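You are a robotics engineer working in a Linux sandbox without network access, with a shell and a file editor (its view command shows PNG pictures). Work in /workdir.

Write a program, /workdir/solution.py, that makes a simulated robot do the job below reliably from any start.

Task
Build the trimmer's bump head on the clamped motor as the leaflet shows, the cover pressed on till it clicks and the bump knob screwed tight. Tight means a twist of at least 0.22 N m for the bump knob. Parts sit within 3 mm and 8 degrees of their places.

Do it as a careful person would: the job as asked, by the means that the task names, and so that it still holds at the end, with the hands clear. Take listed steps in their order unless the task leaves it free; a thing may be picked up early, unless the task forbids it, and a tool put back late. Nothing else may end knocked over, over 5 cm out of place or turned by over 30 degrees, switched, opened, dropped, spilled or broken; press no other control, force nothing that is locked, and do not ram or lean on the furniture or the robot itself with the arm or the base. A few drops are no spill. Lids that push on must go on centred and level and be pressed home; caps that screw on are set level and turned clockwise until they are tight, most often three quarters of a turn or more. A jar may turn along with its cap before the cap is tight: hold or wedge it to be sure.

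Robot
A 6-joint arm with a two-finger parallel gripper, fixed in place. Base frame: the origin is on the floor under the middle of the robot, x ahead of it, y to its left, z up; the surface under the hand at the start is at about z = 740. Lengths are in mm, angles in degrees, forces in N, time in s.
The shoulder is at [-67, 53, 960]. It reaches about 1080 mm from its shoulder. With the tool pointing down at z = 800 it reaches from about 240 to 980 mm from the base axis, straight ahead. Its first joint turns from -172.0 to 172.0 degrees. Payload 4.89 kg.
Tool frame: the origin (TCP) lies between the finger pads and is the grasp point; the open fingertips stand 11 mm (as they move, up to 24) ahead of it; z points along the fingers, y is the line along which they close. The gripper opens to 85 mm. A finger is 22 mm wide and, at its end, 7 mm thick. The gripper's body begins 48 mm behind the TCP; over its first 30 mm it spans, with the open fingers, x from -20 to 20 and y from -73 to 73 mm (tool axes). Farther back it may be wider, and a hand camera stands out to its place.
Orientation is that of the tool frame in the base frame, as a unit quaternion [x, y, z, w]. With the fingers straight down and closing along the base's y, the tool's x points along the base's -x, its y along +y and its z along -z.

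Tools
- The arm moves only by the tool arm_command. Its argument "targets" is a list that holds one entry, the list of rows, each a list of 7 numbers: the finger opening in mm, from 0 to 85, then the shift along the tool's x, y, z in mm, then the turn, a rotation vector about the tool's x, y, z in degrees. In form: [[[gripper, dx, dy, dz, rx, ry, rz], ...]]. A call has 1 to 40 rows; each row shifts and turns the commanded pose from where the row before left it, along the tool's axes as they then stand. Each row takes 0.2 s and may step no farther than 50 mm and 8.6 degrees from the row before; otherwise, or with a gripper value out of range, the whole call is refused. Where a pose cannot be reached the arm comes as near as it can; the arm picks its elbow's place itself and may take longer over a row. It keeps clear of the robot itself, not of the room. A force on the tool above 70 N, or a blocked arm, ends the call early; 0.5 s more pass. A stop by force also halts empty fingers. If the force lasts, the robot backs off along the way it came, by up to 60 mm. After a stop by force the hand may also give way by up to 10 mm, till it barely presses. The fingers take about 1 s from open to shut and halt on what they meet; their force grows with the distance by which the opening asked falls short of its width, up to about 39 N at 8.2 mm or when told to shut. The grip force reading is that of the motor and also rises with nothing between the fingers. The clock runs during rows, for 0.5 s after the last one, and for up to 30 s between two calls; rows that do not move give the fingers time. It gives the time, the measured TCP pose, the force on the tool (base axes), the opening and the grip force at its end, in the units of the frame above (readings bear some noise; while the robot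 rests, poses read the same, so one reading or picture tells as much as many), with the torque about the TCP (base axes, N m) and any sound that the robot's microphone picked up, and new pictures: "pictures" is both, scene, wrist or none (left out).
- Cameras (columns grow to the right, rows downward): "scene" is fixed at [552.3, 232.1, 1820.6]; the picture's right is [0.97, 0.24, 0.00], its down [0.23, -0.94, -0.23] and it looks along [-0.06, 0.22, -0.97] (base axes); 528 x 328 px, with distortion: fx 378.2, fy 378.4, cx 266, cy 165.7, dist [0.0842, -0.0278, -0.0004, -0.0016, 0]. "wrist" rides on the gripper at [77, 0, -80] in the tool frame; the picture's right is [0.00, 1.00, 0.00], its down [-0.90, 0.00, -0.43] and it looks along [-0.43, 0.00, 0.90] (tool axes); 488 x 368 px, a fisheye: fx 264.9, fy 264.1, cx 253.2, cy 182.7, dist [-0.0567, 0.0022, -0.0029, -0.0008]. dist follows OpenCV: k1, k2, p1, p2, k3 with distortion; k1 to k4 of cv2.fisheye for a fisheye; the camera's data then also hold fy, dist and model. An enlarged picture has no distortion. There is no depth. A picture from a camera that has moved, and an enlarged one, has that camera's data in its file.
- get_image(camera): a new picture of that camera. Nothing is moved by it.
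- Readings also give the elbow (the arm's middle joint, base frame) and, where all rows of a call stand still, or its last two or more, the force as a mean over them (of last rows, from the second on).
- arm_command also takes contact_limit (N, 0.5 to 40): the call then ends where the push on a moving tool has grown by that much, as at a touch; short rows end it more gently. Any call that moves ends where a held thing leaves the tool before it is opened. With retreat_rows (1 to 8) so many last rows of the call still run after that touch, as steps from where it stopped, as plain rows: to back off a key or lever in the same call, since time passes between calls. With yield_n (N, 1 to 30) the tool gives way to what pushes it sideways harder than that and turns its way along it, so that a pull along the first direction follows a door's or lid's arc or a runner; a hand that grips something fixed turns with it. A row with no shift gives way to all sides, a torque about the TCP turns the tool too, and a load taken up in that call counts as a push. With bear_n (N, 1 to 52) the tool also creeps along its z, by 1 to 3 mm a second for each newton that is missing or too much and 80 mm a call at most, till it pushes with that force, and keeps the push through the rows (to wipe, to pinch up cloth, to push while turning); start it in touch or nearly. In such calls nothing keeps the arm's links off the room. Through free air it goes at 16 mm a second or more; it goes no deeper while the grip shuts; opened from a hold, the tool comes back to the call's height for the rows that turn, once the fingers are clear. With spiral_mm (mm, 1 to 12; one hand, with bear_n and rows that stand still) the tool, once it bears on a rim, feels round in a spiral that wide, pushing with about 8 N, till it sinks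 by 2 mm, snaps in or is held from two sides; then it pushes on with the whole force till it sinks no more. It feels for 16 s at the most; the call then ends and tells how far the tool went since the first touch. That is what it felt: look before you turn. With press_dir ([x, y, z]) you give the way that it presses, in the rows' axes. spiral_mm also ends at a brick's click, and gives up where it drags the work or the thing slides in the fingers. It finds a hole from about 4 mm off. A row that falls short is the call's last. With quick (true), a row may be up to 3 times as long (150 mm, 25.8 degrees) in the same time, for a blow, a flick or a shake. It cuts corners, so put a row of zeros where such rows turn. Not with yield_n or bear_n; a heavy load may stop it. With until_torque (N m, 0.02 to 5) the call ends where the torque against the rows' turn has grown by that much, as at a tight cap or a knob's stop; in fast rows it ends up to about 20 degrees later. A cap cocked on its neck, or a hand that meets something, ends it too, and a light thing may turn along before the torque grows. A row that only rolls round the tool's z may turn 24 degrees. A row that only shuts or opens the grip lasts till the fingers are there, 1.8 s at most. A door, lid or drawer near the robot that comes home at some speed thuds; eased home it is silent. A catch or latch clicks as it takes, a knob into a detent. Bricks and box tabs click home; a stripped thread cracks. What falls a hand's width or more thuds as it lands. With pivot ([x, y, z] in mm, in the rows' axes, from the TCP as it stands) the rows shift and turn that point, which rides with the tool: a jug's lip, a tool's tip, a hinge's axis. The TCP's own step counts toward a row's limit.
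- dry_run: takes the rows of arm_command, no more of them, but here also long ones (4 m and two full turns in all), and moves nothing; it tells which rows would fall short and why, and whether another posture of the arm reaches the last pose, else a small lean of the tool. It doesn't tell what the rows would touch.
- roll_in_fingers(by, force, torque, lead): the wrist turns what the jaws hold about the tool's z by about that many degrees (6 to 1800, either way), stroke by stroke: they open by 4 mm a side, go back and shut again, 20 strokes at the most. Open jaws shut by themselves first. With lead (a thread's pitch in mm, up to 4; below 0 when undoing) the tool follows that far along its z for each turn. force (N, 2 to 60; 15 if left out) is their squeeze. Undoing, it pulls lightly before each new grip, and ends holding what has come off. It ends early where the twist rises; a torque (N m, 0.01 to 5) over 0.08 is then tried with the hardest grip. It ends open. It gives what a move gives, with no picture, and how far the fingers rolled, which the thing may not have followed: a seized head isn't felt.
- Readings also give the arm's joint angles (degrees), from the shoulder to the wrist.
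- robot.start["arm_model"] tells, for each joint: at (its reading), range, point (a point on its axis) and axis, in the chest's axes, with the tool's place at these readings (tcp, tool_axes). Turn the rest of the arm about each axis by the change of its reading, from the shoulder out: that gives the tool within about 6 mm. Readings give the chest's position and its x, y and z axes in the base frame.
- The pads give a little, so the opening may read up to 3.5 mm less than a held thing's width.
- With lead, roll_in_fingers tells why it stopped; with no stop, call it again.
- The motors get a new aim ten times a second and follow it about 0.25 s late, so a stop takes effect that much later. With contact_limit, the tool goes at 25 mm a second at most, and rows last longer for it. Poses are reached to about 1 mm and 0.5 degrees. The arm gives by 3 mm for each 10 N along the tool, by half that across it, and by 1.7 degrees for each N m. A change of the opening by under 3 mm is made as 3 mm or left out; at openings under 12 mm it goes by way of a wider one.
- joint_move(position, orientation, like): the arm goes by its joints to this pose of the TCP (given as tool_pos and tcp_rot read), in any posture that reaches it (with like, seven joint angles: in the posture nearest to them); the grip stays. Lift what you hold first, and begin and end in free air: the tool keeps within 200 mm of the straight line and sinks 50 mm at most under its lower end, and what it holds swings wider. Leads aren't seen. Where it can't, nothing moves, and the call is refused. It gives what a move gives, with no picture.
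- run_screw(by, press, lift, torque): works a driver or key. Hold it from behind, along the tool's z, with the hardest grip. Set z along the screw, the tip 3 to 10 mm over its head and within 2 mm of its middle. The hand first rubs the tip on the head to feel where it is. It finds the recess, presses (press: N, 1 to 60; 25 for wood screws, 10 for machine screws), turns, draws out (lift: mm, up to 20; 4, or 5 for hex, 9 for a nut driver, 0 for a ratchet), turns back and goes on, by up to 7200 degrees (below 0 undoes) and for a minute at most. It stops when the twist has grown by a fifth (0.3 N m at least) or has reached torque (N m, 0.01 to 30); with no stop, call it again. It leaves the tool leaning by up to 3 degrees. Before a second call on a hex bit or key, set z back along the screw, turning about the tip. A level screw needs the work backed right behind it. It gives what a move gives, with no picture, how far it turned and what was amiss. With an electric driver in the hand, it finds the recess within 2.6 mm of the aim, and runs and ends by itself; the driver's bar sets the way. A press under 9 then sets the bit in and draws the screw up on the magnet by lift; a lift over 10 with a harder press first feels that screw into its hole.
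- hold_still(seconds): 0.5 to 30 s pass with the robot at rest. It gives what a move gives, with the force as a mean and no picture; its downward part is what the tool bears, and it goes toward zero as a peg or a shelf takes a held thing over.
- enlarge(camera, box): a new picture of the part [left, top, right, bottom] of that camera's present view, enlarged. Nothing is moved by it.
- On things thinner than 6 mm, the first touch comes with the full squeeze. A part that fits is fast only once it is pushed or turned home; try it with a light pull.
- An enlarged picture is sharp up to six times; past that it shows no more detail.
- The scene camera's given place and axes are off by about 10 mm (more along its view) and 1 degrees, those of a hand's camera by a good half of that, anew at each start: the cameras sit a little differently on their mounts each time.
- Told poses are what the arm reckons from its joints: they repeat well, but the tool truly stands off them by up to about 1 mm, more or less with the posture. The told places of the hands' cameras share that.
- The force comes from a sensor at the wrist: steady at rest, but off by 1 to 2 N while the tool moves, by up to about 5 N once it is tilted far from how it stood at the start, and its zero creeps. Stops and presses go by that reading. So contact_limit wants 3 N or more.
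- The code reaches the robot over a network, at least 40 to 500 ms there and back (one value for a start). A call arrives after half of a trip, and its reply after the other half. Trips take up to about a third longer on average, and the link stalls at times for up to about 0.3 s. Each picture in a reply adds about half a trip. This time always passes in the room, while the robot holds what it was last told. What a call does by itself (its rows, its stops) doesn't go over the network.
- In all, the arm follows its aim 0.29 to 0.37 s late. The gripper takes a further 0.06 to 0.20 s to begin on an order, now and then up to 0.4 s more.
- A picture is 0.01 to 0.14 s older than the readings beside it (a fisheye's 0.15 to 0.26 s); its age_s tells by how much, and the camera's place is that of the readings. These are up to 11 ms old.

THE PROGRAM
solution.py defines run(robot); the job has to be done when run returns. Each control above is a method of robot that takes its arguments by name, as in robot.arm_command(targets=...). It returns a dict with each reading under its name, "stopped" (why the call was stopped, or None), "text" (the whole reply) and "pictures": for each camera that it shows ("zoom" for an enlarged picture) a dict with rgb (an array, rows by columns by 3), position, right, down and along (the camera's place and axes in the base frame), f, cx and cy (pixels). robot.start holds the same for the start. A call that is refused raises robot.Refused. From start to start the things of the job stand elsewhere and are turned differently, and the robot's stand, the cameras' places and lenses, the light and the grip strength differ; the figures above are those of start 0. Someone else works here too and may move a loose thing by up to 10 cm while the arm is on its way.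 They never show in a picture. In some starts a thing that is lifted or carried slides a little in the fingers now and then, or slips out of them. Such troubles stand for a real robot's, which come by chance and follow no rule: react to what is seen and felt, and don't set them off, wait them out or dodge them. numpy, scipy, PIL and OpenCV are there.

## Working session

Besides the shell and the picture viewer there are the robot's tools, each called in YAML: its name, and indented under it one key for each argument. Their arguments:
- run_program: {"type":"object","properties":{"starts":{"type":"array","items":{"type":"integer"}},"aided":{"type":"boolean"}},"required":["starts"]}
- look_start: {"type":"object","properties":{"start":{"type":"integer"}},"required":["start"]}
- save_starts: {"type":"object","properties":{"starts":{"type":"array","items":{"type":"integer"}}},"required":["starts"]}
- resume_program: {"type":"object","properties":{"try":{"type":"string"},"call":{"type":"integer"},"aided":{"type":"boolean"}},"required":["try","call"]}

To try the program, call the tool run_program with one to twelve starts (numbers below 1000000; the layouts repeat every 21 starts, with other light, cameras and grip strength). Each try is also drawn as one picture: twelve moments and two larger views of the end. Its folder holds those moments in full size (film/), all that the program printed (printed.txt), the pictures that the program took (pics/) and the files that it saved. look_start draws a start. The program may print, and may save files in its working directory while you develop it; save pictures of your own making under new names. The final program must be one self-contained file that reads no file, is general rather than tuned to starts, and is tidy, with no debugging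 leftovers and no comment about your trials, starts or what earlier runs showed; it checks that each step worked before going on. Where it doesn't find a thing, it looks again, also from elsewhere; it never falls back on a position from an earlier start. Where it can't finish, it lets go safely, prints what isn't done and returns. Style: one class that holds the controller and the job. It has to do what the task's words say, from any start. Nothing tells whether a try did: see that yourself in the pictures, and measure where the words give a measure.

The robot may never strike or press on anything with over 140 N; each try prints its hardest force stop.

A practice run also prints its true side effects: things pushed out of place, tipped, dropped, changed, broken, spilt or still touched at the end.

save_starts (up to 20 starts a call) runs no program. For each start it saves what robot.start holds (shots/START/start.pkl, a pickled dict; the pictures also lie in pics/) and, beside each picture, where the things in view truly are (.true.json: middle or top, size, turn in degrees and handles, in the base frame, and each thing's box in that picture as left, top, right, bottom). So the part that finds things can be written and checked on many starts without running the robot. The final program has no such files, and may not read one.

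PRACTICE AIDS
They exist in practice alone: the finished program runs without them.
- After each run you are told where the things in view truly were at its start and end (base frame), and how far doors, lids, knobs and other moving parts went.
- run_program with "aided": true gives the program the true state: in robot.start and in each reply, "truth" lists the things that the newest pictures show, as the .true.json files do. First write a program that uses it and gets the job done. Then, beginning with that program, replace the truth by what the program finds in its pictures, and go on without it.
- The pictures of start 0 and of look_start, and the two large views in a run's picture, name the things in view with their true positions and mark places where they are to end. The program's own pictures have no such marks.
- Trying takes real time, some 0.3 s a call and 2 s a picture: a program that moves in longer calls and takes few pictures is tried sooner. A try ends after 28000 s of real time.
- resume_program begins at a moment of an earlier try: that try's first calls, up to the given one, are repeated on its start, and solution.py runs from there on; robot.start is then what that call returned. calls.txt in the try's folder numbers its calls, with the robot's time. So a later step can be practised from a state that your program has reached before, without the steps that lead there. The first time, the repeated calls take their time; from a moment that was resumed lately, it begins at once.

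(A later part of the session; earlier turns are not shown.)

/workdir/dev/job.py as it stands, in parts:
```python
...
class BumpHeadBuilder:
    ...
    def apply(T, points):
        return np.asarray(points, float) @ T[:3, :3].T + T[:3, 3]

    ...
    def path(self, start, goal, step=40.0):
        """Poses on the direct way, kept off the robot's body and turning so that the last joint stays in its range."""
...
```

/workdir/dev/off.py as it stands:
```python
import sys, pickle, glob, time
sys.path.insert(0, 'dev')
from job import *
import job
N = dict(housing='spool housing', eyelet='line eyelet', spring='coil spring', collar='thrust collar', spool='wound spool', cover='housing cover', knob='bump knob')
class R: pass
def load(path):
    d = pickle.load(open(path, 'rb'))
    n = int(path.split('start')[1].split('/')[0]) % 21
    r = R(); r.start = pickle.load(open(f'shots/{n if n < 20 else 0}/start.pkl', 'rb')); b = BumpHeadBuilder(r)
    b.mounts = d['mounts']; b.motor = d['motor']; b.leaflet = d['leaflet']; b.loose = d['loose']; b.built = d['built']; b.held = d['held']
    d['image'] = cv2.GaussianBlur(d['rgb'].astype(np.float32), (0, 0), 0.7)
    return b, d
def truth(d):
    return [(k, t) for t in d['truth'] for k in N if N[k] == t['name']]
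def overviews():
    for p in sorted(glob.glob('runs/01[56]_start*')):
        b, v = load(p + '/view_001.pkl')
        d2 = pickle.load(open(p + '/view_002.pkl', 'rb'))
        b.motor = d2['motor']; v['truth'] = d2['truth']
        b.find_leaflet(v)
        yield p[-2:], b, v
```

```bash
cd /workdir && cat runs/017_start44/log.txt | cut -c1-220; cat runs/017_start44/printed.txt
```

```text
   5.2 #18  leaflet [24.5 268.0 0.0 | 0.0 0.0 -4.5] | z 1040.3 gap 85.3
  73.4 #51  motor q 0.88 19 mount [4.3 -0.1 2.0 | -0.8 -0.5 0.2] at [689.3 479.0 739.1 | 0.0 0.0 -45.3] | z 875.9 gap 85.3
  73.4 #51  leaflet [28.2 264.3 0.0 | 0.0 0.0 -6.0] | z 875.9 gap 85.3
  73.4 #51    spot take_stock cover v1 m 1.74 [420.6 693.9 740.0 | 0.0 0.0 0.0] off 344.0 true-est [-0.6, -1.9, -0.5] tilt 0 yaw 156.0 | z 875.9 gap 85.3
  73.4 #51    spot take_stock housing v1 m 1.75 [553.8 592.3 740.0 | 0.0 0.0 149.1] off 176.6 true-est [-0.8, -2.3, 0.0] tilt 0 yaw -31.0 | z 875.9 gap 85.3
  73.4 #51    spot take_stock spool v1 m 1.77 [723.3 210.4 740.0 | 0.0 0.0 0.0] off 270.7 true-est [1.7, -1.4, 0.0] tilt 0 yaw -133.0 | z 875.9 gap 85.3
  73.4 #51    spot take_stock knob v1 m 1.53 [826.2 298.6 740.0 | 0.0 0.0 0.0] off 226.4 true-est [0.8, -1.6, 0.5] tilt 0 yaw 97.0 | z 875.9 gap 85.3
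  73.4 #51    spot take_stock eyelet v1 m 1.74 [841.2 500.5 740.0 | 0.0 0.0 82.6] off 153.3 true-est [0.8, -1.5, -0.2] tilt 0 yaw -98.0 | z 875.9 gap 85.3
  73.4 #51    spot take_stock eyelet v1 m 1.72 [802.8 368.4 740.0 | 0.0 0.0 125.8] off 158.5 true-est [1.2, -1.4, -0.2] tilt 0 yaw 127.0 | z 875.9 gap 85.3
  73.4 #51    spot take_stock collar v1 m 1.81 [702.6 593.7 740.0 | 0.0 0.0 0.0] off 115.4 true-est [-0.6, -1.7, 0.0] tilt 0 yaw -145.0 | z 875.9 gap 85.3
  73.4 #51    spot take_stock spring v1 m 1.64 [672.4 376.7 740.0 | 0.0 0.0 0.0] off 103.7 true-est [0.6, -1.7, 0.2] tilt 0 yaw -128.0 | z 875.9 gap 85.3
 100.1 #56        spot sight housing v21 m 1.47 [553.2 591.8 740.0 | 0.0 0.0 149.4] off 0.8 true-est [-0.2, -1.8, 0.0] tilt 0 yaw -31.0 | z 834.1 gap 20.3
 103.2 #58        spot sight housing v22 m 1.46 [553.4 591.7 740.0 | 0.0 0.0 149.6] off 0.2 true-est [-0.4, -1.7, 0.0] tilt 0 yaw -31.0 | z 810.1 gap 20.3
 120.7 #69        measure_held housing v23 q 0.96 n 3 moved [0.0 1.0 1.1 | -0.0 0.1 0.5] true-est [-0.6, -1.8, 1.6] tilt 0 yaw -31.0 | z 811.6 gap 5.2
 125.6 #72        measure_held housing v24 q 0.96 n 3 moved [0.5 -0.0 0.7 | -0.1 0.2 0.3] true-est [-0.6, -1.5, 1.9] tilt 0 yaw -45.0 | z 918.8 gap 5.2
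      #81 ['stopped in row 25: touch'] [689.2, 433.2, 836.8] F [-0.4, -0.6, 0.2] gap 5.2
 151.5 #82      measure_held housing v25 q 0.92 n 3 moved [-0.5 0.1 -0.4 | 0.0 -0.3 -0.4] true-est [-0.9, -1.7, 1.2] tilt 1 yaw -45.0 | z 836.8 gap 5.2
 151.5 #82    lowered housing True [0.1 -1.1 -0.3 | -0.7 -0.2 0.4] | z 836.8 gap 5.2
 163.1 #88      inspect housing v26 q 0.98 n 3 moved [-0.5 0.8 -0.4 | 0.1 0.1 -0.0] true-est [0.5, -2.0, 1.3] tilt 0 yaw -45.0 | z 908.8 gap 85.3
 163.1 #88  install housing -> None | z 908.8 gap 85.3
 163.1 #88      grip eyelet twist 140 lean 14 room 21.6 proper True | z 908.8 gap 85.3
 173.1 #92        spot sight eyelet v27 m 1.67 [841.4 501.2 740.0 | 0.0 0.0 80.9] off 0.7 true-est [0.6, -2.2, -0.2] tilt 0 yaw -98.0 | z 835.5 gap 23.5
 173.1 #92      grip eyelet twist 138 lean 14 room 21.6 proper True | z 835.5 gap 23.5
 177.2 #94        spot sight eyelet v28 m 1.49 [841.7 501.0 740.0 | 0.0 0.0 81.4] off 0.4 true-est [0.3, -2.0, -0.2] tilt 0 yaw -98.0 | z 792.2 gap 23.5
 188.7 #101        measure_held eyelet v29 q 0.22 n 1 moved [-0.9 -0.0 0.4 | -0.0 0.1 -0.0] true-est [1.1, -0.8, 1.1] tilt 0 yaw -99.0 | z 797.3 gap 11.9
 188.7 #101        measure_held eyelet v29 q 0.38 n 36 moved [-0.4 -0.0 -2.8 | 0.0 7.1 0.0] true-est [-1.5, -0.4, -2.8] tilt 0 yaw -99.0 | z 797.3 gap 11.9
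 198.3 #105        measure_held eyelet v30 q 0.43 n 1 moved [0.1 0.0 -0.1 | 0.0 1.3 -0.0] true-est [2.7, 1.3, -2.5] tilt 7 yaw 134.0 | z 868.4 gap 11.9
      #107 ['stopped in row 20: touch'] [723.1, 450.1, 841.7] F [-0.8, 0.4, 1.2] gap 11.9
      #110 ['stopped in row 6: touch'] [723.2, 450.2, 841.8] F [-1.2, 0.8, 1.2] gap 11.9
      #119 ['stopped in row 7: touch'] [723.5, 450.7, 841.6] F [-3.1, 1.5, 1.3] gap 11.9
      #127 ['stopped in row 7: touch'] [723.7, 450.8, 841.9] F [-0.9, 0.3, 1.2] gap 11.9
      #135 ['stopped in row 7: touch'] [723.3, 450.4, 841.7] F [-1.0, -0.1, 1.6] gap 11.9
      #138 ['stopped in row 7: touch'] [722.9, 450.0, 841.6] F [-0.7, -0.1, 1.1] gap 11.9
      #141 ['stopped in row 6: touch'] [723.1, 449.8, 841.8] F [-1.7, 0.7, 1.0] gap 11.9
      #145 ['stopped in row 6: touch'] [723.0, 449.7, 841.4] F [-2.4, 1.7, 1.8] gap 11.9
      #149 ['stopped in row 6: touch'] [724.4, 450.7, 842.7] F [-3.7, 2.2, 0.6] gap 11.9
      #154 ['stopped in row 7: touch'] [724.0, 451.7, 841.8] F [-1.3, 0.4, 1.4] gap 11.9
      #159 ['stopped in row 6: touch'] [723.9, 451.5, 841.7] F [-0.7, -0.2, 1.7] gap 11.9
      #166 ['stopped in row 6: touch'] [722.8, 450.5, 841.6] F [-0.6, -0.2, 1.0] gap 11.9
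      #175 ['stopped in row 6: touch'] [722.4, 449.8, 841.6] F [-0.9, 0.3, 1.4] gap 11.9
      #184 ['stopped in row 6: touch'] [722.2, 448.9, 841.9] F [-0.6, -0.3, 1.2] gap 11.9
      #193 ['stopped in row 6: touch'] [722.8, 449.0, 841.5] F [-3.2, 2.2, 1.2] gap 11.9
      #200 ['stopped in row 5: touch'] [724.0, 449.5, 842.7] F [-6.5, 3.6, 0.8] gap 11.9
 354.9 #200    lowered eyelet False [0.5 -0.0 13.4 | -0.1 0.1 -0.1] | z 842.7 gap 11.9
 359.9 #203        measure_held eyelet v31 q 0.39 n 1 moved [-0.4 -0.0 0.2 | -0.0 -0.3 -0.0] true-est [2.2, 0.3, -1.8] tilt 8 yaw 135.0 | z 868.0 gap 11.9
      #206 ['stopped in row 21: touch'] [722.6, 449.7, 841.5] F [-1.0, 0.4, 1.3] gap 11.9
      #214 ['stopped in row 6: touch'] [723.2, 449.9, 841.6] F [-1.5, 0.7, 1.7] gap 11.9
      #219 ['stopped in row 6: touch'] [723.5, 450.2, 841.4] F [-3.2, 1.6, 0.7] gap 11.9
      #225 ['stopped in row 7: touch'] [723.3, 450.4, 841.6] F [-1.0, 0.4, 1.3] gap 11.9
      #233 ['stopped in row 7: touch'] [723.3, 450.5, 841.7] F [-0.7, -0.3, 1.9] gap 11.9
      #239 ['stopped in row 7: touch'] [722.7, 449.4, 842.0] F [-0.7, 0.1, 0.9] gap 11.9
      #242 ['stopped in row 7: touch'] [722.6, 449.6, 841.7] F [-0.9, 0.5, 0.5] gap 11.9
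      #246 ['stopped in row 6: touch'] [723.4, 449.5, 842.2] F [-3.0, 1.7, 0.3] gap 11.9
      #250 ['stopped in row 5: touch'] [724.5, 450.0, 845.5] F [-3.4, 1.8, -0.1] gap 11.9
      #256 ['stopped in row 10: touch'] [723.9, 451.2, 841.7] F [-1.1, 0.7, 1.4] gap 11.9
      #260 ['stopped in row 8: touch'] [723.4, 450.7, 841.7] F [-0.5, -0.2, 2.0] gap 11.9
      #265 ['stopped in row 6: touch'] [722.8, 450.7, 841.7] F [-0.5, -0.7, 1.4] gap 11.9
      #268 ['stopped in row 6: touch'] [722.0, 449.7, 841.7] F [-0.5, -0.1, 0.9] gap 11.9
      #274 ['stopped in row 6: touch'] [722.4, 449.1, 842.0] F [-0.5, 0.8, 1.0] gap 11.9
      #279 ['stopped in row 7: touch'] [722.6, 449.1, 841.8] F [-2.7, 2.1, 1.0] gap 11.9
      #286 ['stopped in row 6: touch'] [723.8, 449.7, 842.5] F [-5.5, 3.5, 0.4] gap 11.9
 500.0 #286    lowered eyelet False [0.3 0.4 13.0 | 0.0 -0.0 -0.2] | z 842.5 gap 11.9
      #291 ['stopped in row 17: touch'] [578.3, 396.6, 773.3] F [-0.5, -0.3, 1.0] gap 11.9
 517.7 #293    set_down -> None | z 823.0 gap 16.8
 525.2 #298        spot sight eyelet v32 m 1.79 [803.5 368.5 740.0 | 0.0 0.0 126.2] off 0.7 true-est [0.5, -1.5, -0.2] tilt 0 yaw 127.0 | z 834.4 gap 23.5
 529.1 #300        spot sight eyelet v33 m 1.65 [803.5 368.7 740.0 | 0.0 0.0 126.0] off 0.2 true-est [0.5, -1.7, -0.2] tilt 0 yaw 127.0 | z 790.8 gap 23.5
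 537.7 #305        measure_held eyelet v34 q 0.34 n 1 moved [-0.4 -0.0 0.8 | -0.0 -0.2 0.0] true-est [-0.5, -1.0, 0.9] tilt 0 yaw 126.0 | z 796.4 gap 11.9
 537.7 #305        measure_held eyelet v34 q 0.38 n 36 moved [1.5 -0.0 -3.2 | 0.0 4.6 -0.0] true-est [2.6, 1.2, -3.3] tilt 0 yaw 126.0 | z 796.4 gap 11.9
 544.4 #309        measure_held eyelet v35 q 0.40 n 1 moved [-0.1 0.0 -0.2 | -0.0 -0.0 0.0] true-est [-0.9, -1.2, 0.7] tilt 0 yaw 135.0 | z 871.4 gap 11.9
      #317 ['stopped in row 29: touch'] [721.6, 446.9, 832.6] F [0.8, -1.2, 1.4] gap 11.9
 561.9 #318      measure_held eyelet v36 q 0.30 n 1 moved [-0.0 0.0 -0.6 | 0.0 0.2 0.0] true-est [-0.6, -0.9, 0.8] tilt 0 yaw 134.0 | z 832.6 gap 11.9
 561.9 #318    lowered eyelet True [-0.8 0.5 0.8 | 0.3 -0.0 -0.2] | z 832.6 gap 11.9
 571.1 #323      inspect eyelet v37 q 0.76 n 3 moved [-0.3 0.2 0.2 | -0.2 0.3 -0.4] true-est [-0.4, -2.1, 1.4] tilt 0 yaw 134.0 | z 909.7 gap 85.3
 571.1 #323  install eyelet -> None | z 909.7 gap 85.3
 578.4 #327        spot sight eyelet v38 m 1.84 [579.6 397.9 739.1 | 0.0 0.0 129.1] off 4.9 true-est [-0.6, -1.9, 0.7] tilt 0 yaw 130.0 | z 833.6 gap 23.5
 582.3 #329        spot sight eyelet v39 m 0.37 [589.8 397.8 739.1 | 0.0 0.0 129.2] off 10.2 true-est [52.2, -37.8, 0.7] tilt 0 yaw 146.0 | z 789.4 gap 23.5
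 582.3 #329      sight -> False | z 789.4 gap 23.5
 582.3 #329    pick -> False | z 789.4 gap 23.5
 589.0 #333        spot take_stock eyelet v40 m 1.49 [640.9 360.9 740.0 | 0.0 0.0 144.3] off 71.6 true-est [1.1, -0.9, -0.2] tilt 0 yaw 146.0 | z 940.1 gap 85.3
 589.0 #333    scan -> None | z 940.1 gap 85.3
 596.5 #337        spot sight eyelet v41 m 1.74 [641.6 361.8 740.0 | 0.0 0.0 145.0] off 1.1 true-est [0.4, -1.8, -0.2] tilt 0 yaw 146.0 | z 835.0 gap 23.5
 596.5 #337      grip eyelet twist 23 lean 0 room 9.5 proper True | z 835.0 gap 23.5
 600.6 #339        spot sight eyelet v42 m 1.59 [641.4 361.4 740.0 | 0.0 0.0 145.5] off 0.4 true-est [0.6, -1.4, -0.2] tilt 0 yaw 146.0 | z 790.4 gap 23.5
 613.8 #347        measure_held eyelet v43 q 0.54 n 1 moved [-0.4 0.0 0.9 | -0.0 -0.3 -0.0] true-est [-0.5, -2.0, 1.3] tilt 0 yaw 145.0 | z 795.9 gap 11.9
 620.1 #351        measure_held eyelet v44 q 0.49 n 1 moved [0.2 0.0 -0.0 | 0.0 -0.1 -0.0] true-est [-0.0, -1.0, 0.9] tilt 0 yaw 134.0 | z 870.3 gap 11.9
      #354 ['stopped in row 30: touch'] [657.2, 512.4, 829.8] F [0.0, 0.4, 0.3] gap 11.9
 631.3 #355      measure_held eyelet v45 q 0.56 n 1 moved [-0.2 -0.0 0.2 | -0.0 0.1 0.0] true-est [-0.8, -1.8, 1.6] tilt 0 yaw 135.0 | z 829.8 gap 11.9
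 631.3 #355    lowered eyelet True [0.2 -0.5 -1.9 | 0.2 0.4 -0.0] | z 829.8 gap 11.9
 640.0 #360      inspect eyelet v46 q 0.83 n 3 moved [0.1 0.7 0.5 | -0.2 -0.7 -0.7] true-est [-0.2, -1.7, 1.2] tilt 0 yaw 135.0 | z 909.9 gap 85.3
 640.0 #360  install eyelet -> None | z 909.9 gap 85.3
 647.0 #364        spot sight spring v47 m 1.41 [672.6 376.4 740.0 | 0.0 0.0 0.0] off 0.4 true-est [0.4, -1.4, 0.2] tilt 0 yaw -128.0 | z 834.7 gap 32.5
 650.7 #366        spot sight spring v48 m 1.36 [672.6 376.1 740.0 | 0.0 0.0 0.0] off 0.3 true-est [0.4, -1.1, 0.2] tilt 0 yaw -128.0 | z 794.9 gap 32.5
 659.4 #371        measure_held spring v49 q 0.52 n 1 moved [-0.8 -0.0 1.6 | 0.0 -0.8 -0.0] true-est [-0.2, -2.1, 2.4] tilt 0 yaw -128.0 | z 797.0 gap 20.3
 663.8 #374        measure_held spring v50 q 0.47 n 1 moved [-1.3 -0.0 2.0 | 0.0 -0.6 -0.0] true-est [-1.8, -2.3, 3.2] tilt 1 yaw -144.0 | z 905.2 gap 20.3
      #380 ['stopped in row 29: touch'] [686.9, 477.3, 868.8] F [0.2, -0.2, 0.9] gap 20.3
      #388 ['stopped in row 15: touch'] [687.9, 477.7, 858.1] F [1.0, 0.2, -0.1] gap 20.3
      #395 ['stopped in row 17: touch'] [687.5, 478.0, 845.1] F [4.6, 0.7, -1.8] gap 20.3
      #398 ['stopped in row 6: touch'] [687.7, 477.9, 847.6] F [4.4, -0.3, -1.3] gap 20.3
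 727.0 #408      measure_held spring v51 q 0.50 n 1 moved [-0.6 0.0 1.2 | 0.0 -1.7 -0.0] true-est [-3.1, -3.2, 5.2] tilt 1 yaw -143.0 | z 831.4 gap 20.3
 727.0 #408    lowered spring True [1.8 0.9 -4.0 | 1.3 -1.0 0.0] | z 831.4 gap 20.3
 737.2 #414      inspect spring v52 q 0.55 n 1 moved [0.1 0.4 0.3 | 1.6 -0.3 0.0] true-est [-1.4, -3.1, 0.9] tilt 0 yaw -143.0 | z 910.0 gap 85.3
 737.2 #414  install spring -> None | z 910.0 gap 85.3
 745.6 #418        spot sight collar v53 m 1.85 [702.1 594.1 740.0 | 0.0 0.0 0.0] off 0.6 true-est [-0.1, -2.1, 0.0] tilt 0 yaw -145.0 | z 834.1 gap 35.7
 745.6 #418      grip collar twist -3 lean 0 room 6.9 proper True | z 834.1 gap 35.7
 757.7 #422        spot sight collar v54 m 1.78 [701.3 593.6 740.0 | 0.0 0.0 0.0] off 0.9 true-est [0.7, -1.6, 0.0] tilt 0 yaw -145.0 | z 782.3 gap 35.7
 769.0 #429        measure_held collar v55 q 0.26 n 1 moved [-0.8 0.0 1.3 | -0.0 0.0 0.0] true-est [0.2, -1.5, 1.0] tilt 0 yaw -145.0 | z 789.5 gap 23.5
 769.0 #429        measure_held collar v55 q 0.42 n 36 moved [-3.4 0.0 6.2 | 0.0 -4.2 -0.0] true-est [-3.0, -4.1, 5.8] tilt 0 yaw -145.0 | z 789.5 gap 23.5
 774.2 #432        measure_held collar v56 q 0.36 n 1 moved [-0.0 -0.0 0.0 | -0.0 0.8 0.0] true-est [-3.6, -3.7, 6.6] tilt 4 yaw -150.0 | z 902.1 gap 23.5
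      #440 ['stopped in row 13: touch'] [686.6, 477.1, 882.4] F [-0.1, 0.1, 0.2] gap 23.5
      #447 ['stopped in row 6: touch'] [686.7, 477.1, 882.6] F [-0.3, -0.3, 0.7] gap 23.5
      #455 ['stopped in row 7: touch'] [687.4, 477.4, 882.5] F [0.0, 0.0, 0.2] gap 23.5
      #458 ['stopped in row 6: touch'] [687.2, 477.9, 882.4] F [-0.2, -0.3, 0.8] gap 23.5
      #463 ['stopped in row 6: touch'] [686.5, 478.0, 882.6] F [0.0, -0.2, 0.3] gap 23.5
      #469 ['stopped in row 7: touch'] [686.1, 477.3, 882.5] F [0.0, 0.0, 0.6] gap 23.5
      #472 ['stopped in row 6: touch'] [686.6, 476.5, 882.6] F [-0.3, -0.1, 0.1] gap 23.5
      #481 ['stopped in row 6: touch'] [687.8, 477.1, 882.4] F [-0.3, -0.8, 0.1] gap 23.5
      #487 ['stopped in row 25: touch'] [689.0, 477.3, 861.3] F [-0.5, -0.6, 0.2] gap 23.5
      #496 ['stopped in row 5: touch'] [688.2, 477.4, 862.2] F [1.2, 0.1, -1.2] gap 23.2
      #501 ['stopped in row 8: touch'] [688.8, 477.0, 861.3] F [-0.2, -0.4, 0.0] gap 23.2
      #506 ['stopped in row 7: touch'] [688.4, 477.6, 861.1] F [-0.1, -0.7, 0.6] gap 23.2
      #512 ['stopped in row 6: touch'] [688.1, 477.7, 861.0] F [4.0, 1.3, 0.1] gap 23.2
      #521 ['stopped in row 4: touch'] [687.7, 477.6, 863.9] F [2.2, 0.2, 0.0] gap 23.2
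      #528 ['stopped in row 9: touch'] [688.0, 476.9, 861.0] F [3.4, 1.9, -1.3] gap 23.2
      #533 ['stopped in row 9: touch'] [688.4, 476.8, 860.9] F [0.8, -0.3, 0.2] gap 23.2
 950.5 #538      measure_held collar v57 q 0.29 n 1 moved [-0.1 -0.0 -0.5 | -0.0 -0.9 0.0] true-est [-3.7, -2.9, 5.8] tilt 0 yaw -146.0 | z 848.3 gap 23.2
 950.5 #538    lowered collar False [3.3 1.2 -2.9 | 0.6 -1.2 0.1] | z 848.3 gap 23.2
 955.9 #541        measure_held collar v58 q 0.36 n 1 moved [1.1 0.0 -0.5 | 0.0 -1.3 -0.0] true-est [-2.8, -2.9, 5.3] tilt 1 yaw -147.0 | z 901.3 gap 23.2
      #549 ['stopped in row 13: touch'] [687.4, 478.4, 882.3] F [-0.2, -0.3, 0.1] gap 23.2
      #557 ['stopped in row 7: touch'] [687.6, 477.9, 882.1] F [-0.4, -0.7, 0.2] gap 23.2
      #561 ['stopped in row 16: touch'] [688.6, 478.0, 868.8] F [0.1, -0.2, -0.4] gap 23.2
      #570 ['stopped in row 4: touch'] [688.4, 477.9, 871.6] F [0.7, -0.1, -0.8] gap 23.2
      #574 ['stopped in row 15: touch'] [688.9, 477.7, 861.2] F [-0.3, -0.3, -0.1] gap 23.2
      #583 ['stopped in row 6: touch'] [688.8, 477.4, 861.0] F [-0.7, -0.6, 0.4] gap 23.2
      #592 ['stopped in row 6: touch'] [689.0, 477.6, 861.0] F [-0.9, -0.6, 0.2] gap 23.2
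1057.9 #602      measure_held collar v59 q 0.25 n 1 moved [0.6 -0.0 -0.4 | -0.0 -0.0 0.0] true-est [-2.7, -2.5, 5.6] tilt 1 yaw -146.0 | z 846.6 gap 23.2
1057.9 #602    measure_held -> False | z 846.6 gap 23.2
< truncated lines 137-343 >
...3 #1616    set_down -> None | z 815.1 gap 55.7
2753.9 #1619        spot sight knob v102 m 1.49 [578.2 369.3 739.1 | 0.0 0.0 0.0] off 3.8 true-est [-0.2, -1.3, 1.4] tilt 0 yaw 119.0 | z 831.1 gap 58.9
2757.5 #1621        spot sight knob v103 m 1.42 [578.1 369.4 739.1 | 0.0 0.0 0.0] off 0.2 true-est [-0.1, -1.4, 1.4] tilt 0 yaw 119.0 | z 795.9 gap 58.9
2770.1 #1628        measure_held knob v104 q 0.29 n 1 moved [-0.1 0.0 0.3 | 0.0 0.0 -0.0] true-est [-0.2, -1.2, 1.4] tilt 0 yaw 119.0 | z 788.9 gap 46.7
2770.1 #1628        measure_held knob v104 q 0.44 n 36 moved [3.1 0.0 -3.7 | -0.0 2.5 -0.0] true-est [2.8, 1.1, -2.7] tilt 0 yaw 119.0 | z 788.9 gap 46.7
2776.8 #1632        measure_held knob v105 q 0.46 n 1 moved [0.3 -0.0 -0.0 | -0.0 0.1 -0.0] true-est [3.0, 1.2, -2.2] tilt 2 yaw 114.0 | z 892.6 gap 46.7
      #1640 ['stopped in row 6: touch'] [691.7, 480.9, 881.8] F [-0.9, -2.8, 0.3] gap 46.7
      #1648 ['stopped in row 7: touch'] [692.2, 481.3, 881.8] F [-1.0, -3.6, 0.2] gap 46.7
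      #1652 ['stopped in row 8: touch'] [692.7, 481.0, 881.9] F [-1.1, -2.9, -0.2] gap 46.7
      #1655 ['stopped in row 6: touch'] [692.1, 481.6, 881.8] F [-0.7, -2.9, 0.1] gap 46.7
      #1663 ['stopped in row 8: touch'] [692.1, 481.8, 881.7] F [-0.6, -3.1, 0.0] gap 46.7
      #1669 ['stopped in row 7: touch'] [692.2, 480.7, 881.6] F [-1.6, -3.2, -0.1] gap 46.7
      #1672 ['stopped in row 6: touch'] [691.7, 480.4, 881.9] F [-0.6, -3.3, 0.2] gap 46.7
      #1681 ['stopped in row 7: touch'] [692.9, 480.4, 881.9] F [-1.0, -3.0, 0.4] gap 46.7
      #1690 ['stopped in row 6: touch'] [693.0, 480.4, 882.0] F [-1.0, -2.9, 0.0] gap 46.7
      #1695 ['stopped in row 7: touch'] [692.8, 482.2, 881.9] F [-0.9, -3.0, 0.2] gap 46.7
      #1701 ['stopped in row 8: touch'] [691.7, 482.1, 881.6] F [-1.1, -3.1, -0.4] gap 46.7
      #1708 ['stopped in row 6: touch'] [690.9, 481.8, 881.7] F [-0.8, -3.0, 0.0] gap 46.7
      #1717 ['stopped in row 7: touch'] [691.1, 481.2, 881.9] F [-0.7, -3.1, -0.1] gap 46.7
      #1720 ['stopped in row 6: touch'] [691.0, 479.9, 881.5] F [-1.0, -3.1, 0.2] gap 46.7
      #1724 ['stopped in row 8: touch'] [692.6, 479.7, 881.8] F [-0.8, -3.3, -0.1] gap 46.7
      #1733 ['stopped in row 7: touch'] [693.6, 480.2, 881.8] F [-0.1, -3.1, 0.2] gap 46.7
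2940.3 #1733    lowered knob False [1.4 -1.0 19.8 | -0.1 -0.0 -0.2] | z 881.8 gap 46.7
2943.2 #1736        measure_held knob v106 q 0.46 n 1 moved [-0.2 -0.0 -0.1 | 0.0 0.1 -0.0] true-est [2.6, 0.6, -2.7] tilt 2 yaw 114.0 | z 892.0 gap 46.7
      #1744 ['stopped in row 6: touch'] [691.5, 481.4, 881.8] F [-0.6, -3.3, 0.2] gap 46.7
      #1753 ['stopped in row 6: touch'] [691.8, 480.4, 881.7] F [-0.9, -3.3, 0.4] gap 46.7
      #1760 ['stopped in row 7: touch'] [692.6, 480.7, 881.7] F [-0.4, -2.8, 0.3] gap 46.7
      #1768 ['stopped in row 8: touch'] [692.1, 481.4, 881.7] F [-0.8, -2.9, 0.3] gap 46.7
      #1777 ['stopped in row 7: touch'] [691.0, 480.6, 881.8] F [-0.9, -2.8, 0.1] gap 46.7
      #1780 ['stopped in row 6: touch'] [691.0, 480.9, 881.8] F [-0.9, -3.3, -0.3] gap 46.7
      #1784 ['stopped in row 8: touch'] [691.1, 479.7, 881.8] F [-0.7, -3.0, -0.7] gap 46.7
      #1793 ['stopped in row 6: touch'] [692.4, 480.0, 881.8] F [-1.3, -3.5, -0.2] gap 46.7
      #1800 ['stopped in row 6: touch'] [693.3, 481.0, 882.0] F [-0.5, -2.9, 0.0] gap 46.7
      #1808 ['stopped in row 7: touch'] [692.7, 481.5, 881.7] F [-0.7, -3.1, -0.2] gap 46.7
      #1813 ['stopped in row 6: touch'] [691.9, 482.1, 881.9] F [-0.4, -3.1, 0.2] gap 46.7
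      #1821 ['stopped in row 7: touch'] [690.7, 481.8, 882.0] F [-0.5, -3.4, 0.1] gap 46.7
      #1830 ['stopped in row 6: touch'] [690.6, 480.2, 881.8] F [-0.7, -3.3, -0.3] gap 46.7
      #1836 ['stopped in row 7: touch'] [690.9, 479.9, 881.5] F [-0.8, -3.4, -0.4] gap 46.7
      #1844 ['stopped in row 7: touch'] [692.0, 479.8, 881.8] F [-0.3, -3.6, -0.8] gap 46.7
      #1853 ['stopped in row 6: touch'] [692.9, 480.1, 881.7] F [-0.7, -3.5, -0.2] gap 46.7
3128.6 #1853    lowered knob False [0.9 -0.9 19.8 | -0.1 0.2 -0.2] | z 881.7 gap 46.7
      #1858 ['stopped in row 16: touch'] [577.8, 367.5, 765.7] F [-0.5, -3.7, -0.5] gap 46.7
3144.5 #1860    set_down -> None | z 815.0 gap 55.7
3148.1 #1863        spot sight knob v107 m 1.48 [578.0 368.8 739.1 | 0.0 0.0 0.0] off 3.3 true-est [0.0, -1.8, 1.4] tilt 0 yaw 120.0 | z 831.1 gap 58.3
3151.6 #1865        spot sight knob v108 m 1.46 [577.8 368.7 739.1 | 0.0 0.0 0.0] off 0.3 true-est [0.2, -1.7, 1.4] tilt 0 yaw 120.0 | z 795.6 gap 58.3
3164.2 #1872        measure_held knob v109 q 0.35 n 1 moved [-0.2 0.0 0.8 | -0.0 -0.1 -0.0] true-est [-0.3, -1.1, 1.3] tilt 0 yaw 121.0 | z 790.3 gap 46.7
3164.2 #1872        measure_held knob v109 q 0.49 n 36 moved [1.8 0.0 -1.7 | -0.0 1.5 0.0] true-est [1.5, 0.5, -1.2] tilt 0 yaw 121.0 | z 790.3 gap 46.7
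3170.9 #1876        measure_held knob v110 q 0.47 n 1 moved [0.6 0.0 -0.6 | 0.0 0.2 0.0] true-est [1.9, 0.2, -1.8] tilt 2 yaw 115.0 | z 895.4 gap 46.7
      #1884 ['stopped in row 7: touch'] [692.0, 480.9, 882.5] F [-0.6, -3.1, -0.4] gap 46.7
      #1891 ['stopped in row 6: touch'] [691.2, 480.3, 882.7] F [-0.3, -3.4, -0.3] gap 46.7
      #1895 ['stopped in row 8: touch'] [692.2, 480.5, 882.9] F [-0.6, -3.6, -0.3] gap 46.7
      #1902 ['stopped in row 7: touch'] [692.0, 481.1, 882.7] F [-1.2, -3.6, -0.1] gap 46.7
      #1910 ['stopped in row 7: touch'] [691.4, 481.3, 882.8] F [-0.6, -3.5, -0.3] gap 46.7
      #1913 ['stopped in row 6: touch'] [690.5, 480.7, 882.8] F [-0.2, -3.1, -0.3] gap 46.7
      #1922 ['stopped in row 7: touch'] [690.6, 479.6, 881.9] F [-1.5, -4.4, -1.0] gap 46.7
      #1931 ['stopped in row 6: touch'] [691.9, 480.3, 882.7] F [-1.2, -4.0, 0.0] gap 46.7
      #1940 ['stopped in row 6: touch'] [693.1, 480.5, 882.8] F [-0.5, -3.5, -0.7] gap 46.7
      #1944 ['stopped in row 7: touch'] [692.6, 481.6, 882.8] F [-0.9, -4.2, -0.4] gap 46.7
      #1953 ['stopped in row 6: touch'] [691.7, 481.7, 882.7] F [-0.6, -3.4, -0.4] gap 46.7
      #1957 ['stopped in row 7: touch'] [690.5, 481.3, 882.8] F [-1.0, -3.9, -0.6] gap 46.7
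      #1966 ['stopped in row 7: touch'] [689.4, 479.6, 881.9] F [-0.3, -4.5, -1.0] gap 46.7
      #1970 ['stopped in row 7: touch'] [690.1, 478.8, 881.1] F [-0.7, -4.6, -1.4] gap 46.7
      #1975 ['stopped in row 5: touch'] [691.9, 479.9, 882.5] F [-0.3, -3.7, -0.8] gap 46.7
      #1984 ['stopped in row 6: touch'] [692.6, 479.9, 882.7] F [-0.6, -3.6, -0.9] gap 46.7
3345.1 #1984    lowered knob False [1.0 -1.1 18.5 | -0.4 -0.2 0.4] | z 882.7 gap 46.7
3348.2 #1987        measure_held knob v111 q 0.42 n 1 moved [0.4 -0.0 -1.6 | -0.0 0.7 0.0] true-est [2.8, 1.0, -2.9] tilt 2 yaw 116.0 | z 893.8 gap 46.7
      #1990 ['stopped in row 7: touch'] [691.9, 480.9, 882.7] F [-0.2, -3.5, -0.5] gap 46.7
      #1993 ['stopped in row 6: touch'] [692.3, 481.1, 882.8] F [-0.7, -3.5, -0.4] gap 46.7
      #1996 ['stopped in row 7: touch'] [692.8, 480.5, 882.6] F [-0.5, -3.7, -0.5] gap 46.7
      #1999 ['stopped in row 7: touch'] [692.3, 481.6, 882.9] F [-0.5, -3.8, -1.3] gap 46.7
      #2008 ['stopped in row 6: touch'] [691.5, 481.0, 882.7] F [-1.0, -4.2, -0.7] gap 46.7
      #2012 ['stopped in row 5: touch'] [691.2, 480.8, 882.6] F [-0.8, -4.1, -0.8] gap 46.7
      #2018 ['stopped in row 7: touch'] [691.1, 479.3, 882.6] F [-0.2, -3.7, -0.3] gap 46.7
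      #2027 ['stopped in row 6: touch'] [692.0, 479.3, 882.9] F [-0.4, -3.2, -0.7] gap 46.7
      #2033 ['stopped in row 7: touch'] [693.2, 480.9, 882.8] F [-0.8, -3.7, -0.8] gap 46.7
      #2041 ['stopped in row 7: touch'] [692.9, 482.4, 882.9] F [-0.7, -3.5, -0.6] gap 46.7
      #2048 ['stopped in row 7: touch'] [691.7, 482.2, 882.8] F [-0.8, -3.8, -1.0] gap 46.7
      #2052 ['stopped in row 7: touch'] [691.2, 481.9, 882.9] F [-0.4, -4.0, -1.2] gap 46.7
      #2060 ['stopped in row 8: touch'] [690.3, 481.0, 882.8] F [-0.6, -3.8, -0.8] gap 46.7
      #2069 ['stopped in row 7: touch'] [691.7, 479.5, 882.8] F [-0.6, -3.0, -0.7] gap 46.7
      #2072 ['stopped in row 7: touch'] [691.5, 479.6, 882.6] F [-0.9, -3.6, -0.6] gap 46.7
      #2076 ['stopped in row 7: touch'] [693.0, 480.0, 882.9] F [-1.0, -4.1, -1.1] gap 46.7
3494.0 #2076    lowered knob False [0.9 -1.0 20.3 | 0.1 -0.1 0.2] | z 882.9 gap 46.7
      #2081 ['stopped in row 18: touch'] [577.8, 367.5, 765.6] F [-1.2, -3.7, -1.8] gap 46.7
3510.2 #2083    set_down -> None | z 816.1 gap 55.7
3513.7 #2086        spot sight knob v112 m 1.50 [577.7 368.5 739.1 | 0.0 0.0 0.0] off 2.9 true-est [0.3, -1.5, 1.4] tilt 0 yaw 122.0 | z 830.7 gap 58.3
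3517.2 #2088        spot sight knob v113 m 1.41 [578.0 369.0 739.1 | 0.0 0.0 0.0] off 0.6 true-est [-0.0, -2.0, 1.4] tilt 0 yaw 122.0 | z 795.5 gap 58.3
3535.7 #2099        measure_held knob v114 q 0.31 n 1 moved [0.3 -0.0 0.5 | -0.0 0.5 0.0] true-est [-0.0, -1.6, 0.9] tilt 0 yaw 123.0 | z 789.1 gap 46.4
3535.7 #2099        measure_held knob v114 q 0.42 n 36 moved [4.0 -0.0 -3.6 | -0.0 2.5 -0.0] true-est [3.1, 1.1, -3.2] tilt 0 yaw 123.0 | z 789.1 gap 46.4
3542.7 #2103        measure_held knob v115 q 0.48 n 1 moved [0.7 0.0 -1.0 | 0.0 0.5 0.0] true-est [3.5, 2.3, -3.8] tilt 3 yaw 117.0 | z 891.9 gap 46.4
      #2109 ['stopped in row 5: touch'] [693.0, 481.8, 881.5] F [-0.5, -3.6, -0.7] gap 46.4
      #2116 ['stopped in row 6: touch'] [693.3, 481.5, 881.7] F [-0.8, -4.0, -1.2] gap 46.4
      #2122 ['stopped in row 8: touch'] [694.0, 481.7, 881.6] F [-0.7, -3.6, -0.7] gap 46.4
      #2131 ['stopped in row 6: touch'] [693.1, 482.8, 881.6] F [-0.9, -3.4, -1.0] gap 46.4
      #2137 ['stopped in row 8: touch'] [692.5, 482.4, 881.8] F [-1.0, -3.6, -0.8] gap 46.4
      #2142 ['stopped in row 7: touch'] [692.6, 481.8, 881.4] F [-0.8, -3.6, -0.6] gap 46.4
      #2150 ['stopped in row 7: touch'] [693.0, 481.0, 881.5] F [-0.7, -3.4, -0.9] gap 46.4
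      #2159 ['stopped in row 7: touch'] [693.8, 481.7, 881.6] F [-1.1, -3.2, -0.8] gap 46.4
      #2164 ['stopped in row 6: touch'] [694.8, 481.5, 881.7] F [-0.6, -3.8, -0.4] gap 46.4
      #2169 ['stopped in row 6: touch'] [694.3, 482.6, 881.8] F [-0.3, -3.7, -0.3] gap 46.4
      #2174 ['stopped in row 6: touch'] [693.0, 482.9, 881.7] F [-0.9, -3.7, -0.6] gap 46.4
      #2183 ['stopped in row 7: touch'] [691.9, 482.7, 881.4] F [-0.6, -3.7, -0.6] gap 46.4
      #2192 ['stopped in row 6: touch'] [692.1, 482.2, 881.6] F [-0.8, -3.8, -0.5] gap 46.4
      #2196 ['stopped in row 7: touch'] [692.1, 481.0, 881.3] F [-0.9, -3.8, -0.6] gap 46.4
      #2205 ['stopped in row 7: touch'] [693.4, 480.7, 881.8] F [-1.3, -3.6, -0.8] gap 46.4
      #2208 ['stopped in row 6: touch'] [694.1, 480.8, 881.5] F [-1.0, -3.9, -0.3] gap 46.4
3711.2 #2208    lowered knob False [0.7 -1.1 20.7 | -0.1 -0.1 0.1] | z 881.5 gap 46.4
3714.2 #2211        measure_held knob v116 q 0.49 n 1 moved [-0.5 -0.0 0.1 | -0.0 0.0 -0.0] true-est [3.0, 1.9, -3.0] tilt 3 yaw 118.0 | z 891.3 gap 46.4
      #2219 ['stopped in row 5: touch'] [692.7, 481.1, 881.6] F [-0.7, -3.7, -0.3] gap 46.4
      #2224 ['stopped in row 7: touch'] [692.7, 481.4, 881.5] F [-0.8, -3.8, -0.5] gap 46.4
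      #2231 ['stopped in row 6: touch'] [693.1, 481.3, 881.5] F [-1.7, -4.1, -0.8] gap 46.4
      #2237 ['stopped in row 7: touch'] [693.2, 482.0, 881.5] F [-0.8, -4.0, -1.0] gap 46.4
      #2246 ['stopped in row 7: touch'] [693.1, 481.9, 881.6] F [-0.7, -3.4, -0.7] gap 46.4
      #2251 ['stopped in row 6: touch'] [691.9, 480.9, 881.5] F [-1.0, -3.5, -1.1] gap 46.4
      #2259 ['stopped in row 7: touch'] [692.6, 480.3, 881.4] F [-1.0, -4.1, -1.0] gap 46.4
      #2268 ['stopped in row 7: touch'] [692.7, 480.7, 881.3] F [-1.5, -3.9, -0.6] gap 46.4
      #2272 ['stopped in row 7: touch'] [694.2, 481.3, 881.5] F [-1.0, -4.0, -0.7] gap 46.4
      #2281 ['stopped in row 6: touch'] [693.9, 482.6, 881.9] F [-1.3, -4.2, -0.5] gap 46.4
      #2284 ['stopped in row 7: touch'] [692.5, 482.8, 881.6] F [-1.1, -3.7, -0.7] gap 46.4
      #2289 ['stopped in row 6: touch'] [691.5, 482.1, 881.6] F [-1.2, -4.0, -0.1] gap 46.4
      #2296 ['stopped in row 7: touch'] [691.2, 481.7, 881.4] F [-1.4, -3.6, -0.1] gap 46.4
      #2301 ['stopped in row 6: touch'] [692.0, 480.7, 881.4] F [-1.1, -4.1, -0.8] gap 46.4
      #2304 ['stopped in row 6: touch'] [692.8, 480.1, 881.5] F [-1.4, -4.0, -0.5] gap 46.4
      #2312 ['stopped in row 7: touch'] [694.0, 480.4, 881.8] F [-1.5, -4.0, -0.5] gap 46.4
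3876.7 #2312    lowered knob False [1.0 -1.2 20.9 | 0.1 -0.2 0.1] | z 881.8 gap 46.4
      #2317 ['stopped in row 17: touch'] [578.1, 369.1, 764.7] F [-1.9, -3.9, -1.8] gap 46.4
3892.2 #2319    set_down -> None | z 814.9 gap 55.1
3895.8 #2322        spot sight knob v117 m 1.49 [577.8 370.1 739.1 | 0.0 0.0 0.0] off 4.3 true-est [0.2, -2.1, 1.4] tilt 0 yaw 124.0 | z 831.0 gap 58.3
3899.2 #2324        spot sight knob v118 m 1.46 [577.8 370.2 739.1 | 0.0 0.0 0.0] off 0.0 true-est [0.2, -2.2, 1.4] tilt 0 yaw 124.0 | z 796.1 gap 58.3
3914.4 #2333        measure_held knob v119 q 0.34 n 1 moved [0.5 0.0 -0.7 | 0.0 0.4 0.0] true-est [-0.2, -0.6, -0.1] tilt 0 yaw 124.0 | z 790.0 gap 46.4
3914.4 #2333        measure_held knob v119 q 0.41 n 36 moved [2.1 0.0 1.5 | 0.0 -7.8 0.0] true-est [-0.5, -0.8, 2.0] tilt 0 yaw 124.0 | z 790.0 gap 46.4
3920.9 #2337        measure_held knob v120 q 0.43 n 1 moved [0.3 -0.0 -0.3 | -0.0 0.2 0.0] true-est [0.3, -1.1, -0.4] tilt 1 yaw 119.0 | z 895.0 gap 46.4
      #2345 ['stopped in row 9: touch'] [690.0, 479.7, 881.2] F [-1.6, -4.1, -0.9] gap 46.4
      #2353 ['stopped in row 7: touch'] [689.5, 479.0, 880.0] F [-1.6, -4.3, -2.2] gap 46.4
      #2362 ['stopped in row 5: touch'] [690.0, 479.3, 880.8] F [-1.7, -4.8, -1.1] gap 46.4
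      #2365 ['stopped in row 5: touch'] [690.5, 479.5, 881.3] F [-1.8, -4.6, -1.2] gap 46.4
      #2369 ['stopped in row 7: touch'] [689.7, 479.4, 880.8] F [-1.9, -4.9, -1.2] gap 46.4
      #2377 ['stopped in row 7: touch'] [689.7, 479.1, 880.3] F [-1.5, -4.5, -2.4] gap 46.4
      #2380 ['stopped in row 10: touch'] [689.6, 478.5, 873.8] F [-1.4, -4.2, -0.8] gap 46.1
3991.7 #2381      measure_held knob v121 q 0.41 n 1 moved [-0.2 0.0 0.5 | 0.0 0.5 -0.0] true-est [-0.1, -1.0, 0.3] tilt 0 yaw 120.0 | z 873.8 gap 46.1
3991.7 #2381    lowered knob True [-0.6 -1.0 8.1 | -0.5 0.2 0.3] | z 873.8 gap 46.1
      #2395 ['strokes: 6'] [688.7, 478.1, 866.9] F [-1.6, -3.8, -1.3] gap 69.6
      #2404 ['strokes: 6'] [689.3, 478.4, 864.5] F [-1.9, -3.6, -1.5] gap 69.6
      #2410 ['strokes: 6', 'stopped: the twist at the wrist rose to the torque asked for'] [689.3, 478.2, 866.6] F [-2.0, -3.7, -1.5] gap 69.6
4309.2 #2475      tight True [0.0, 0.01, 0.26, -0.04, 0.13, -0.21, -0.17, -0.1, 0.08, 0.03, -0.02, 0.02, 0.0, 0.09, -0.06, 0.01, 0.06, -0.09, 0.18, -0.2, -0.26, -0.15, -0.12, -0.22, -0.38, -0.18, -0.23, -0.09, -0.34, -0.
4311.6 #2476    screw_knob -> True | z 915.6 gap 60.3
4315.4 #2479      inspect knob v122 q 0.71 n 1 moved [-0.2 -0.2 -0.2 | -0.3 0.0 0.0] true-est [-0.1, -2.1, 0.6] tilt 0 yaw 109.0 | z 954.2 gap 85.3
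4315.4 #2479  install knob -> None | z 954.2 gap 85.3
built 8
```

```bash
cd /workdir && cat > dev/t11.py <<'E'
import sys; sys.path.insert(0,'dev')
from off import *
rows=[]
for p in sorted(glob.glob('runs/017_start*')):
    last=None
    for f in sorted(glob.glob(p+'/view_*.pkl')):
        d=pickle.load(open(f,'rb'))
        if d['tag']!='measure_held': 
            last=None; continue
        k=d['held']['kind']; T=d['tool']
        ts=[t for t in d['truth'] if t['name']==N[k]]
        if not ts: print(f,'no truth'); continue
        t=min(ts,key=lambda t:np.linalg.norm(np.array(t['centre'])-T[:3,3]))
        q=BumpHeadBuilder.apply(np.linalg.inv(T),t['centre'])
        if last is not None and (np.linalg.norm(q-last[0])>2.2):
            print(p[-2:],f[-7:-4],k,'call',last[2],'->',d['call'],'shift',np.round(q-last[0],1),'tilt',last[1],t['tilt'],'tooltilt %.0f'%np.degrees(np.arccos(-T[2,2])), 'gap', last[3], d['gap'])
        last=q,t['tilt'],d['call'],d['gap']
print(t)
E
python3 dev/t11.py; grep -h "Trouble" runs/017_*/printed.txt | sort | uniq -c; grep -n "left the tool" runs/017_*/log.txt | cut -c1-230
```

```text
42 046 eyelet call 411 -> 415 shift [0.2 0.4 2.7] tilt 0 1 tooltilt 0 gap 12.0 12.0
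45 052 collar call 302 -> 354 shift [-2.2 -0.3  0.3] tilt 0 0 tooltilt 1 gap 24.0 23.3
48 032 eyelet call 108 -> 112 shift [-0.2 -0.2  3. ] tilt 0 1 tooltilt 0 gap 12.2 12.2
48 096 collar call 3401 -> 3491 shift [-3.1  0.2 -0.9] tilt 7 1 tooltilt 4 gap 23.2 23.2
48 114 knob call 3590 -> 3648 shift [-1.1 -0.2  2. ] tilt 2 0 tooltilt 2 gap 45.2 45.2
{'name': 'bump knob', 'centre': [583.0, 513.0, 861.0], 'size': [45.0, 45.0, 25.0], 'yaw': 169.0, 'tilt': 0, 'foot_top_z': [848.0, 873.0]}
      2 Trouble with the collar: the part slipped out of the fingers.
      3 Trouble with the eyelet: the part slipped out of the fingers.
      1 Trouble with the knob: the part slipped out of the fingers.
      4 Trouble with the spool: the part slipped out of the fingers.
runs/017_start42/log.txt:40:      #149 ['stopped in row 3: the held thing left the tool'] [597.1, 728.4, 883.9] F [0.0, -0.1, 0.0] gap 0.0
runs/017_start42/log.txt:254:      #1194 ['stopped in row 5: the held thing left the tool'] [652.9, 440.6, 920.5] F [-0.8, -0.2, -0.5] gap 0.0
runs/017_start43/log.txt:92:      #338 ['heard: thud', 'stopped in row 8: the held thing left the tool'] [694.3, 476.1, 915.6] F [-0.3, 0.2, 1.6] gap 0.0
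runs/017_start43/log.txt:98:      #360 ['heard: thud', 'stopped in row 6: the held thing left the tool'] [668.4, 507.0, 913.9] F [0.2, 0.0, 1.8] gap 0.0
runs/017_start43/log.txt:133:      #474 ['stopped in row 1: the held thing left the tool'] [758.1, 376.9, 897.5] F [-0.1, 0.4, 0.8] gap 1.1
runs/017_start49/log.txt:159:      #706 ['stopped in row 6: the held thing left the tool'] [651.7, 509.6, 921.6] F [0.1, 0.7, -1.2] gap 0.0
runs/017_start50/log.txt:57:      #221 ['heard: thud', 'stopped in row 5: the held thing left the tool'] [658.4, 428.5, 896.7] F [0.1, -1.2, 0.6] gap 0.0
runs/017_start50/log.txt:62:      #236 ['heard: thud', 'stopped in row 4: the held thing left the tool'] [714.0, 429.1, 896.3] F [0.3, -0.5, -0.4] gap 0.0
runs/017_start50/log.txt:275:      #1268 ['stopped in row 3: the held thing left the tool'] [662.7, 306.9, 896.2] F [1.1, 0.9, -0.8] gap 0.0
runs/017_start50/log.txt:389:      #1784 ['stopped in row 4: the held thing left the tool'] [588.6, 375.0, 790.1] F [0.8, 0.7, -1.4] gap 0.0
runs/017_start50/log.txt:440:      #2039 ['stopped in row 18: the held thing left the tool'] [587.5, 374.8, 772.5] F [0.4, -0.2, 0.0] gap 0.0
```

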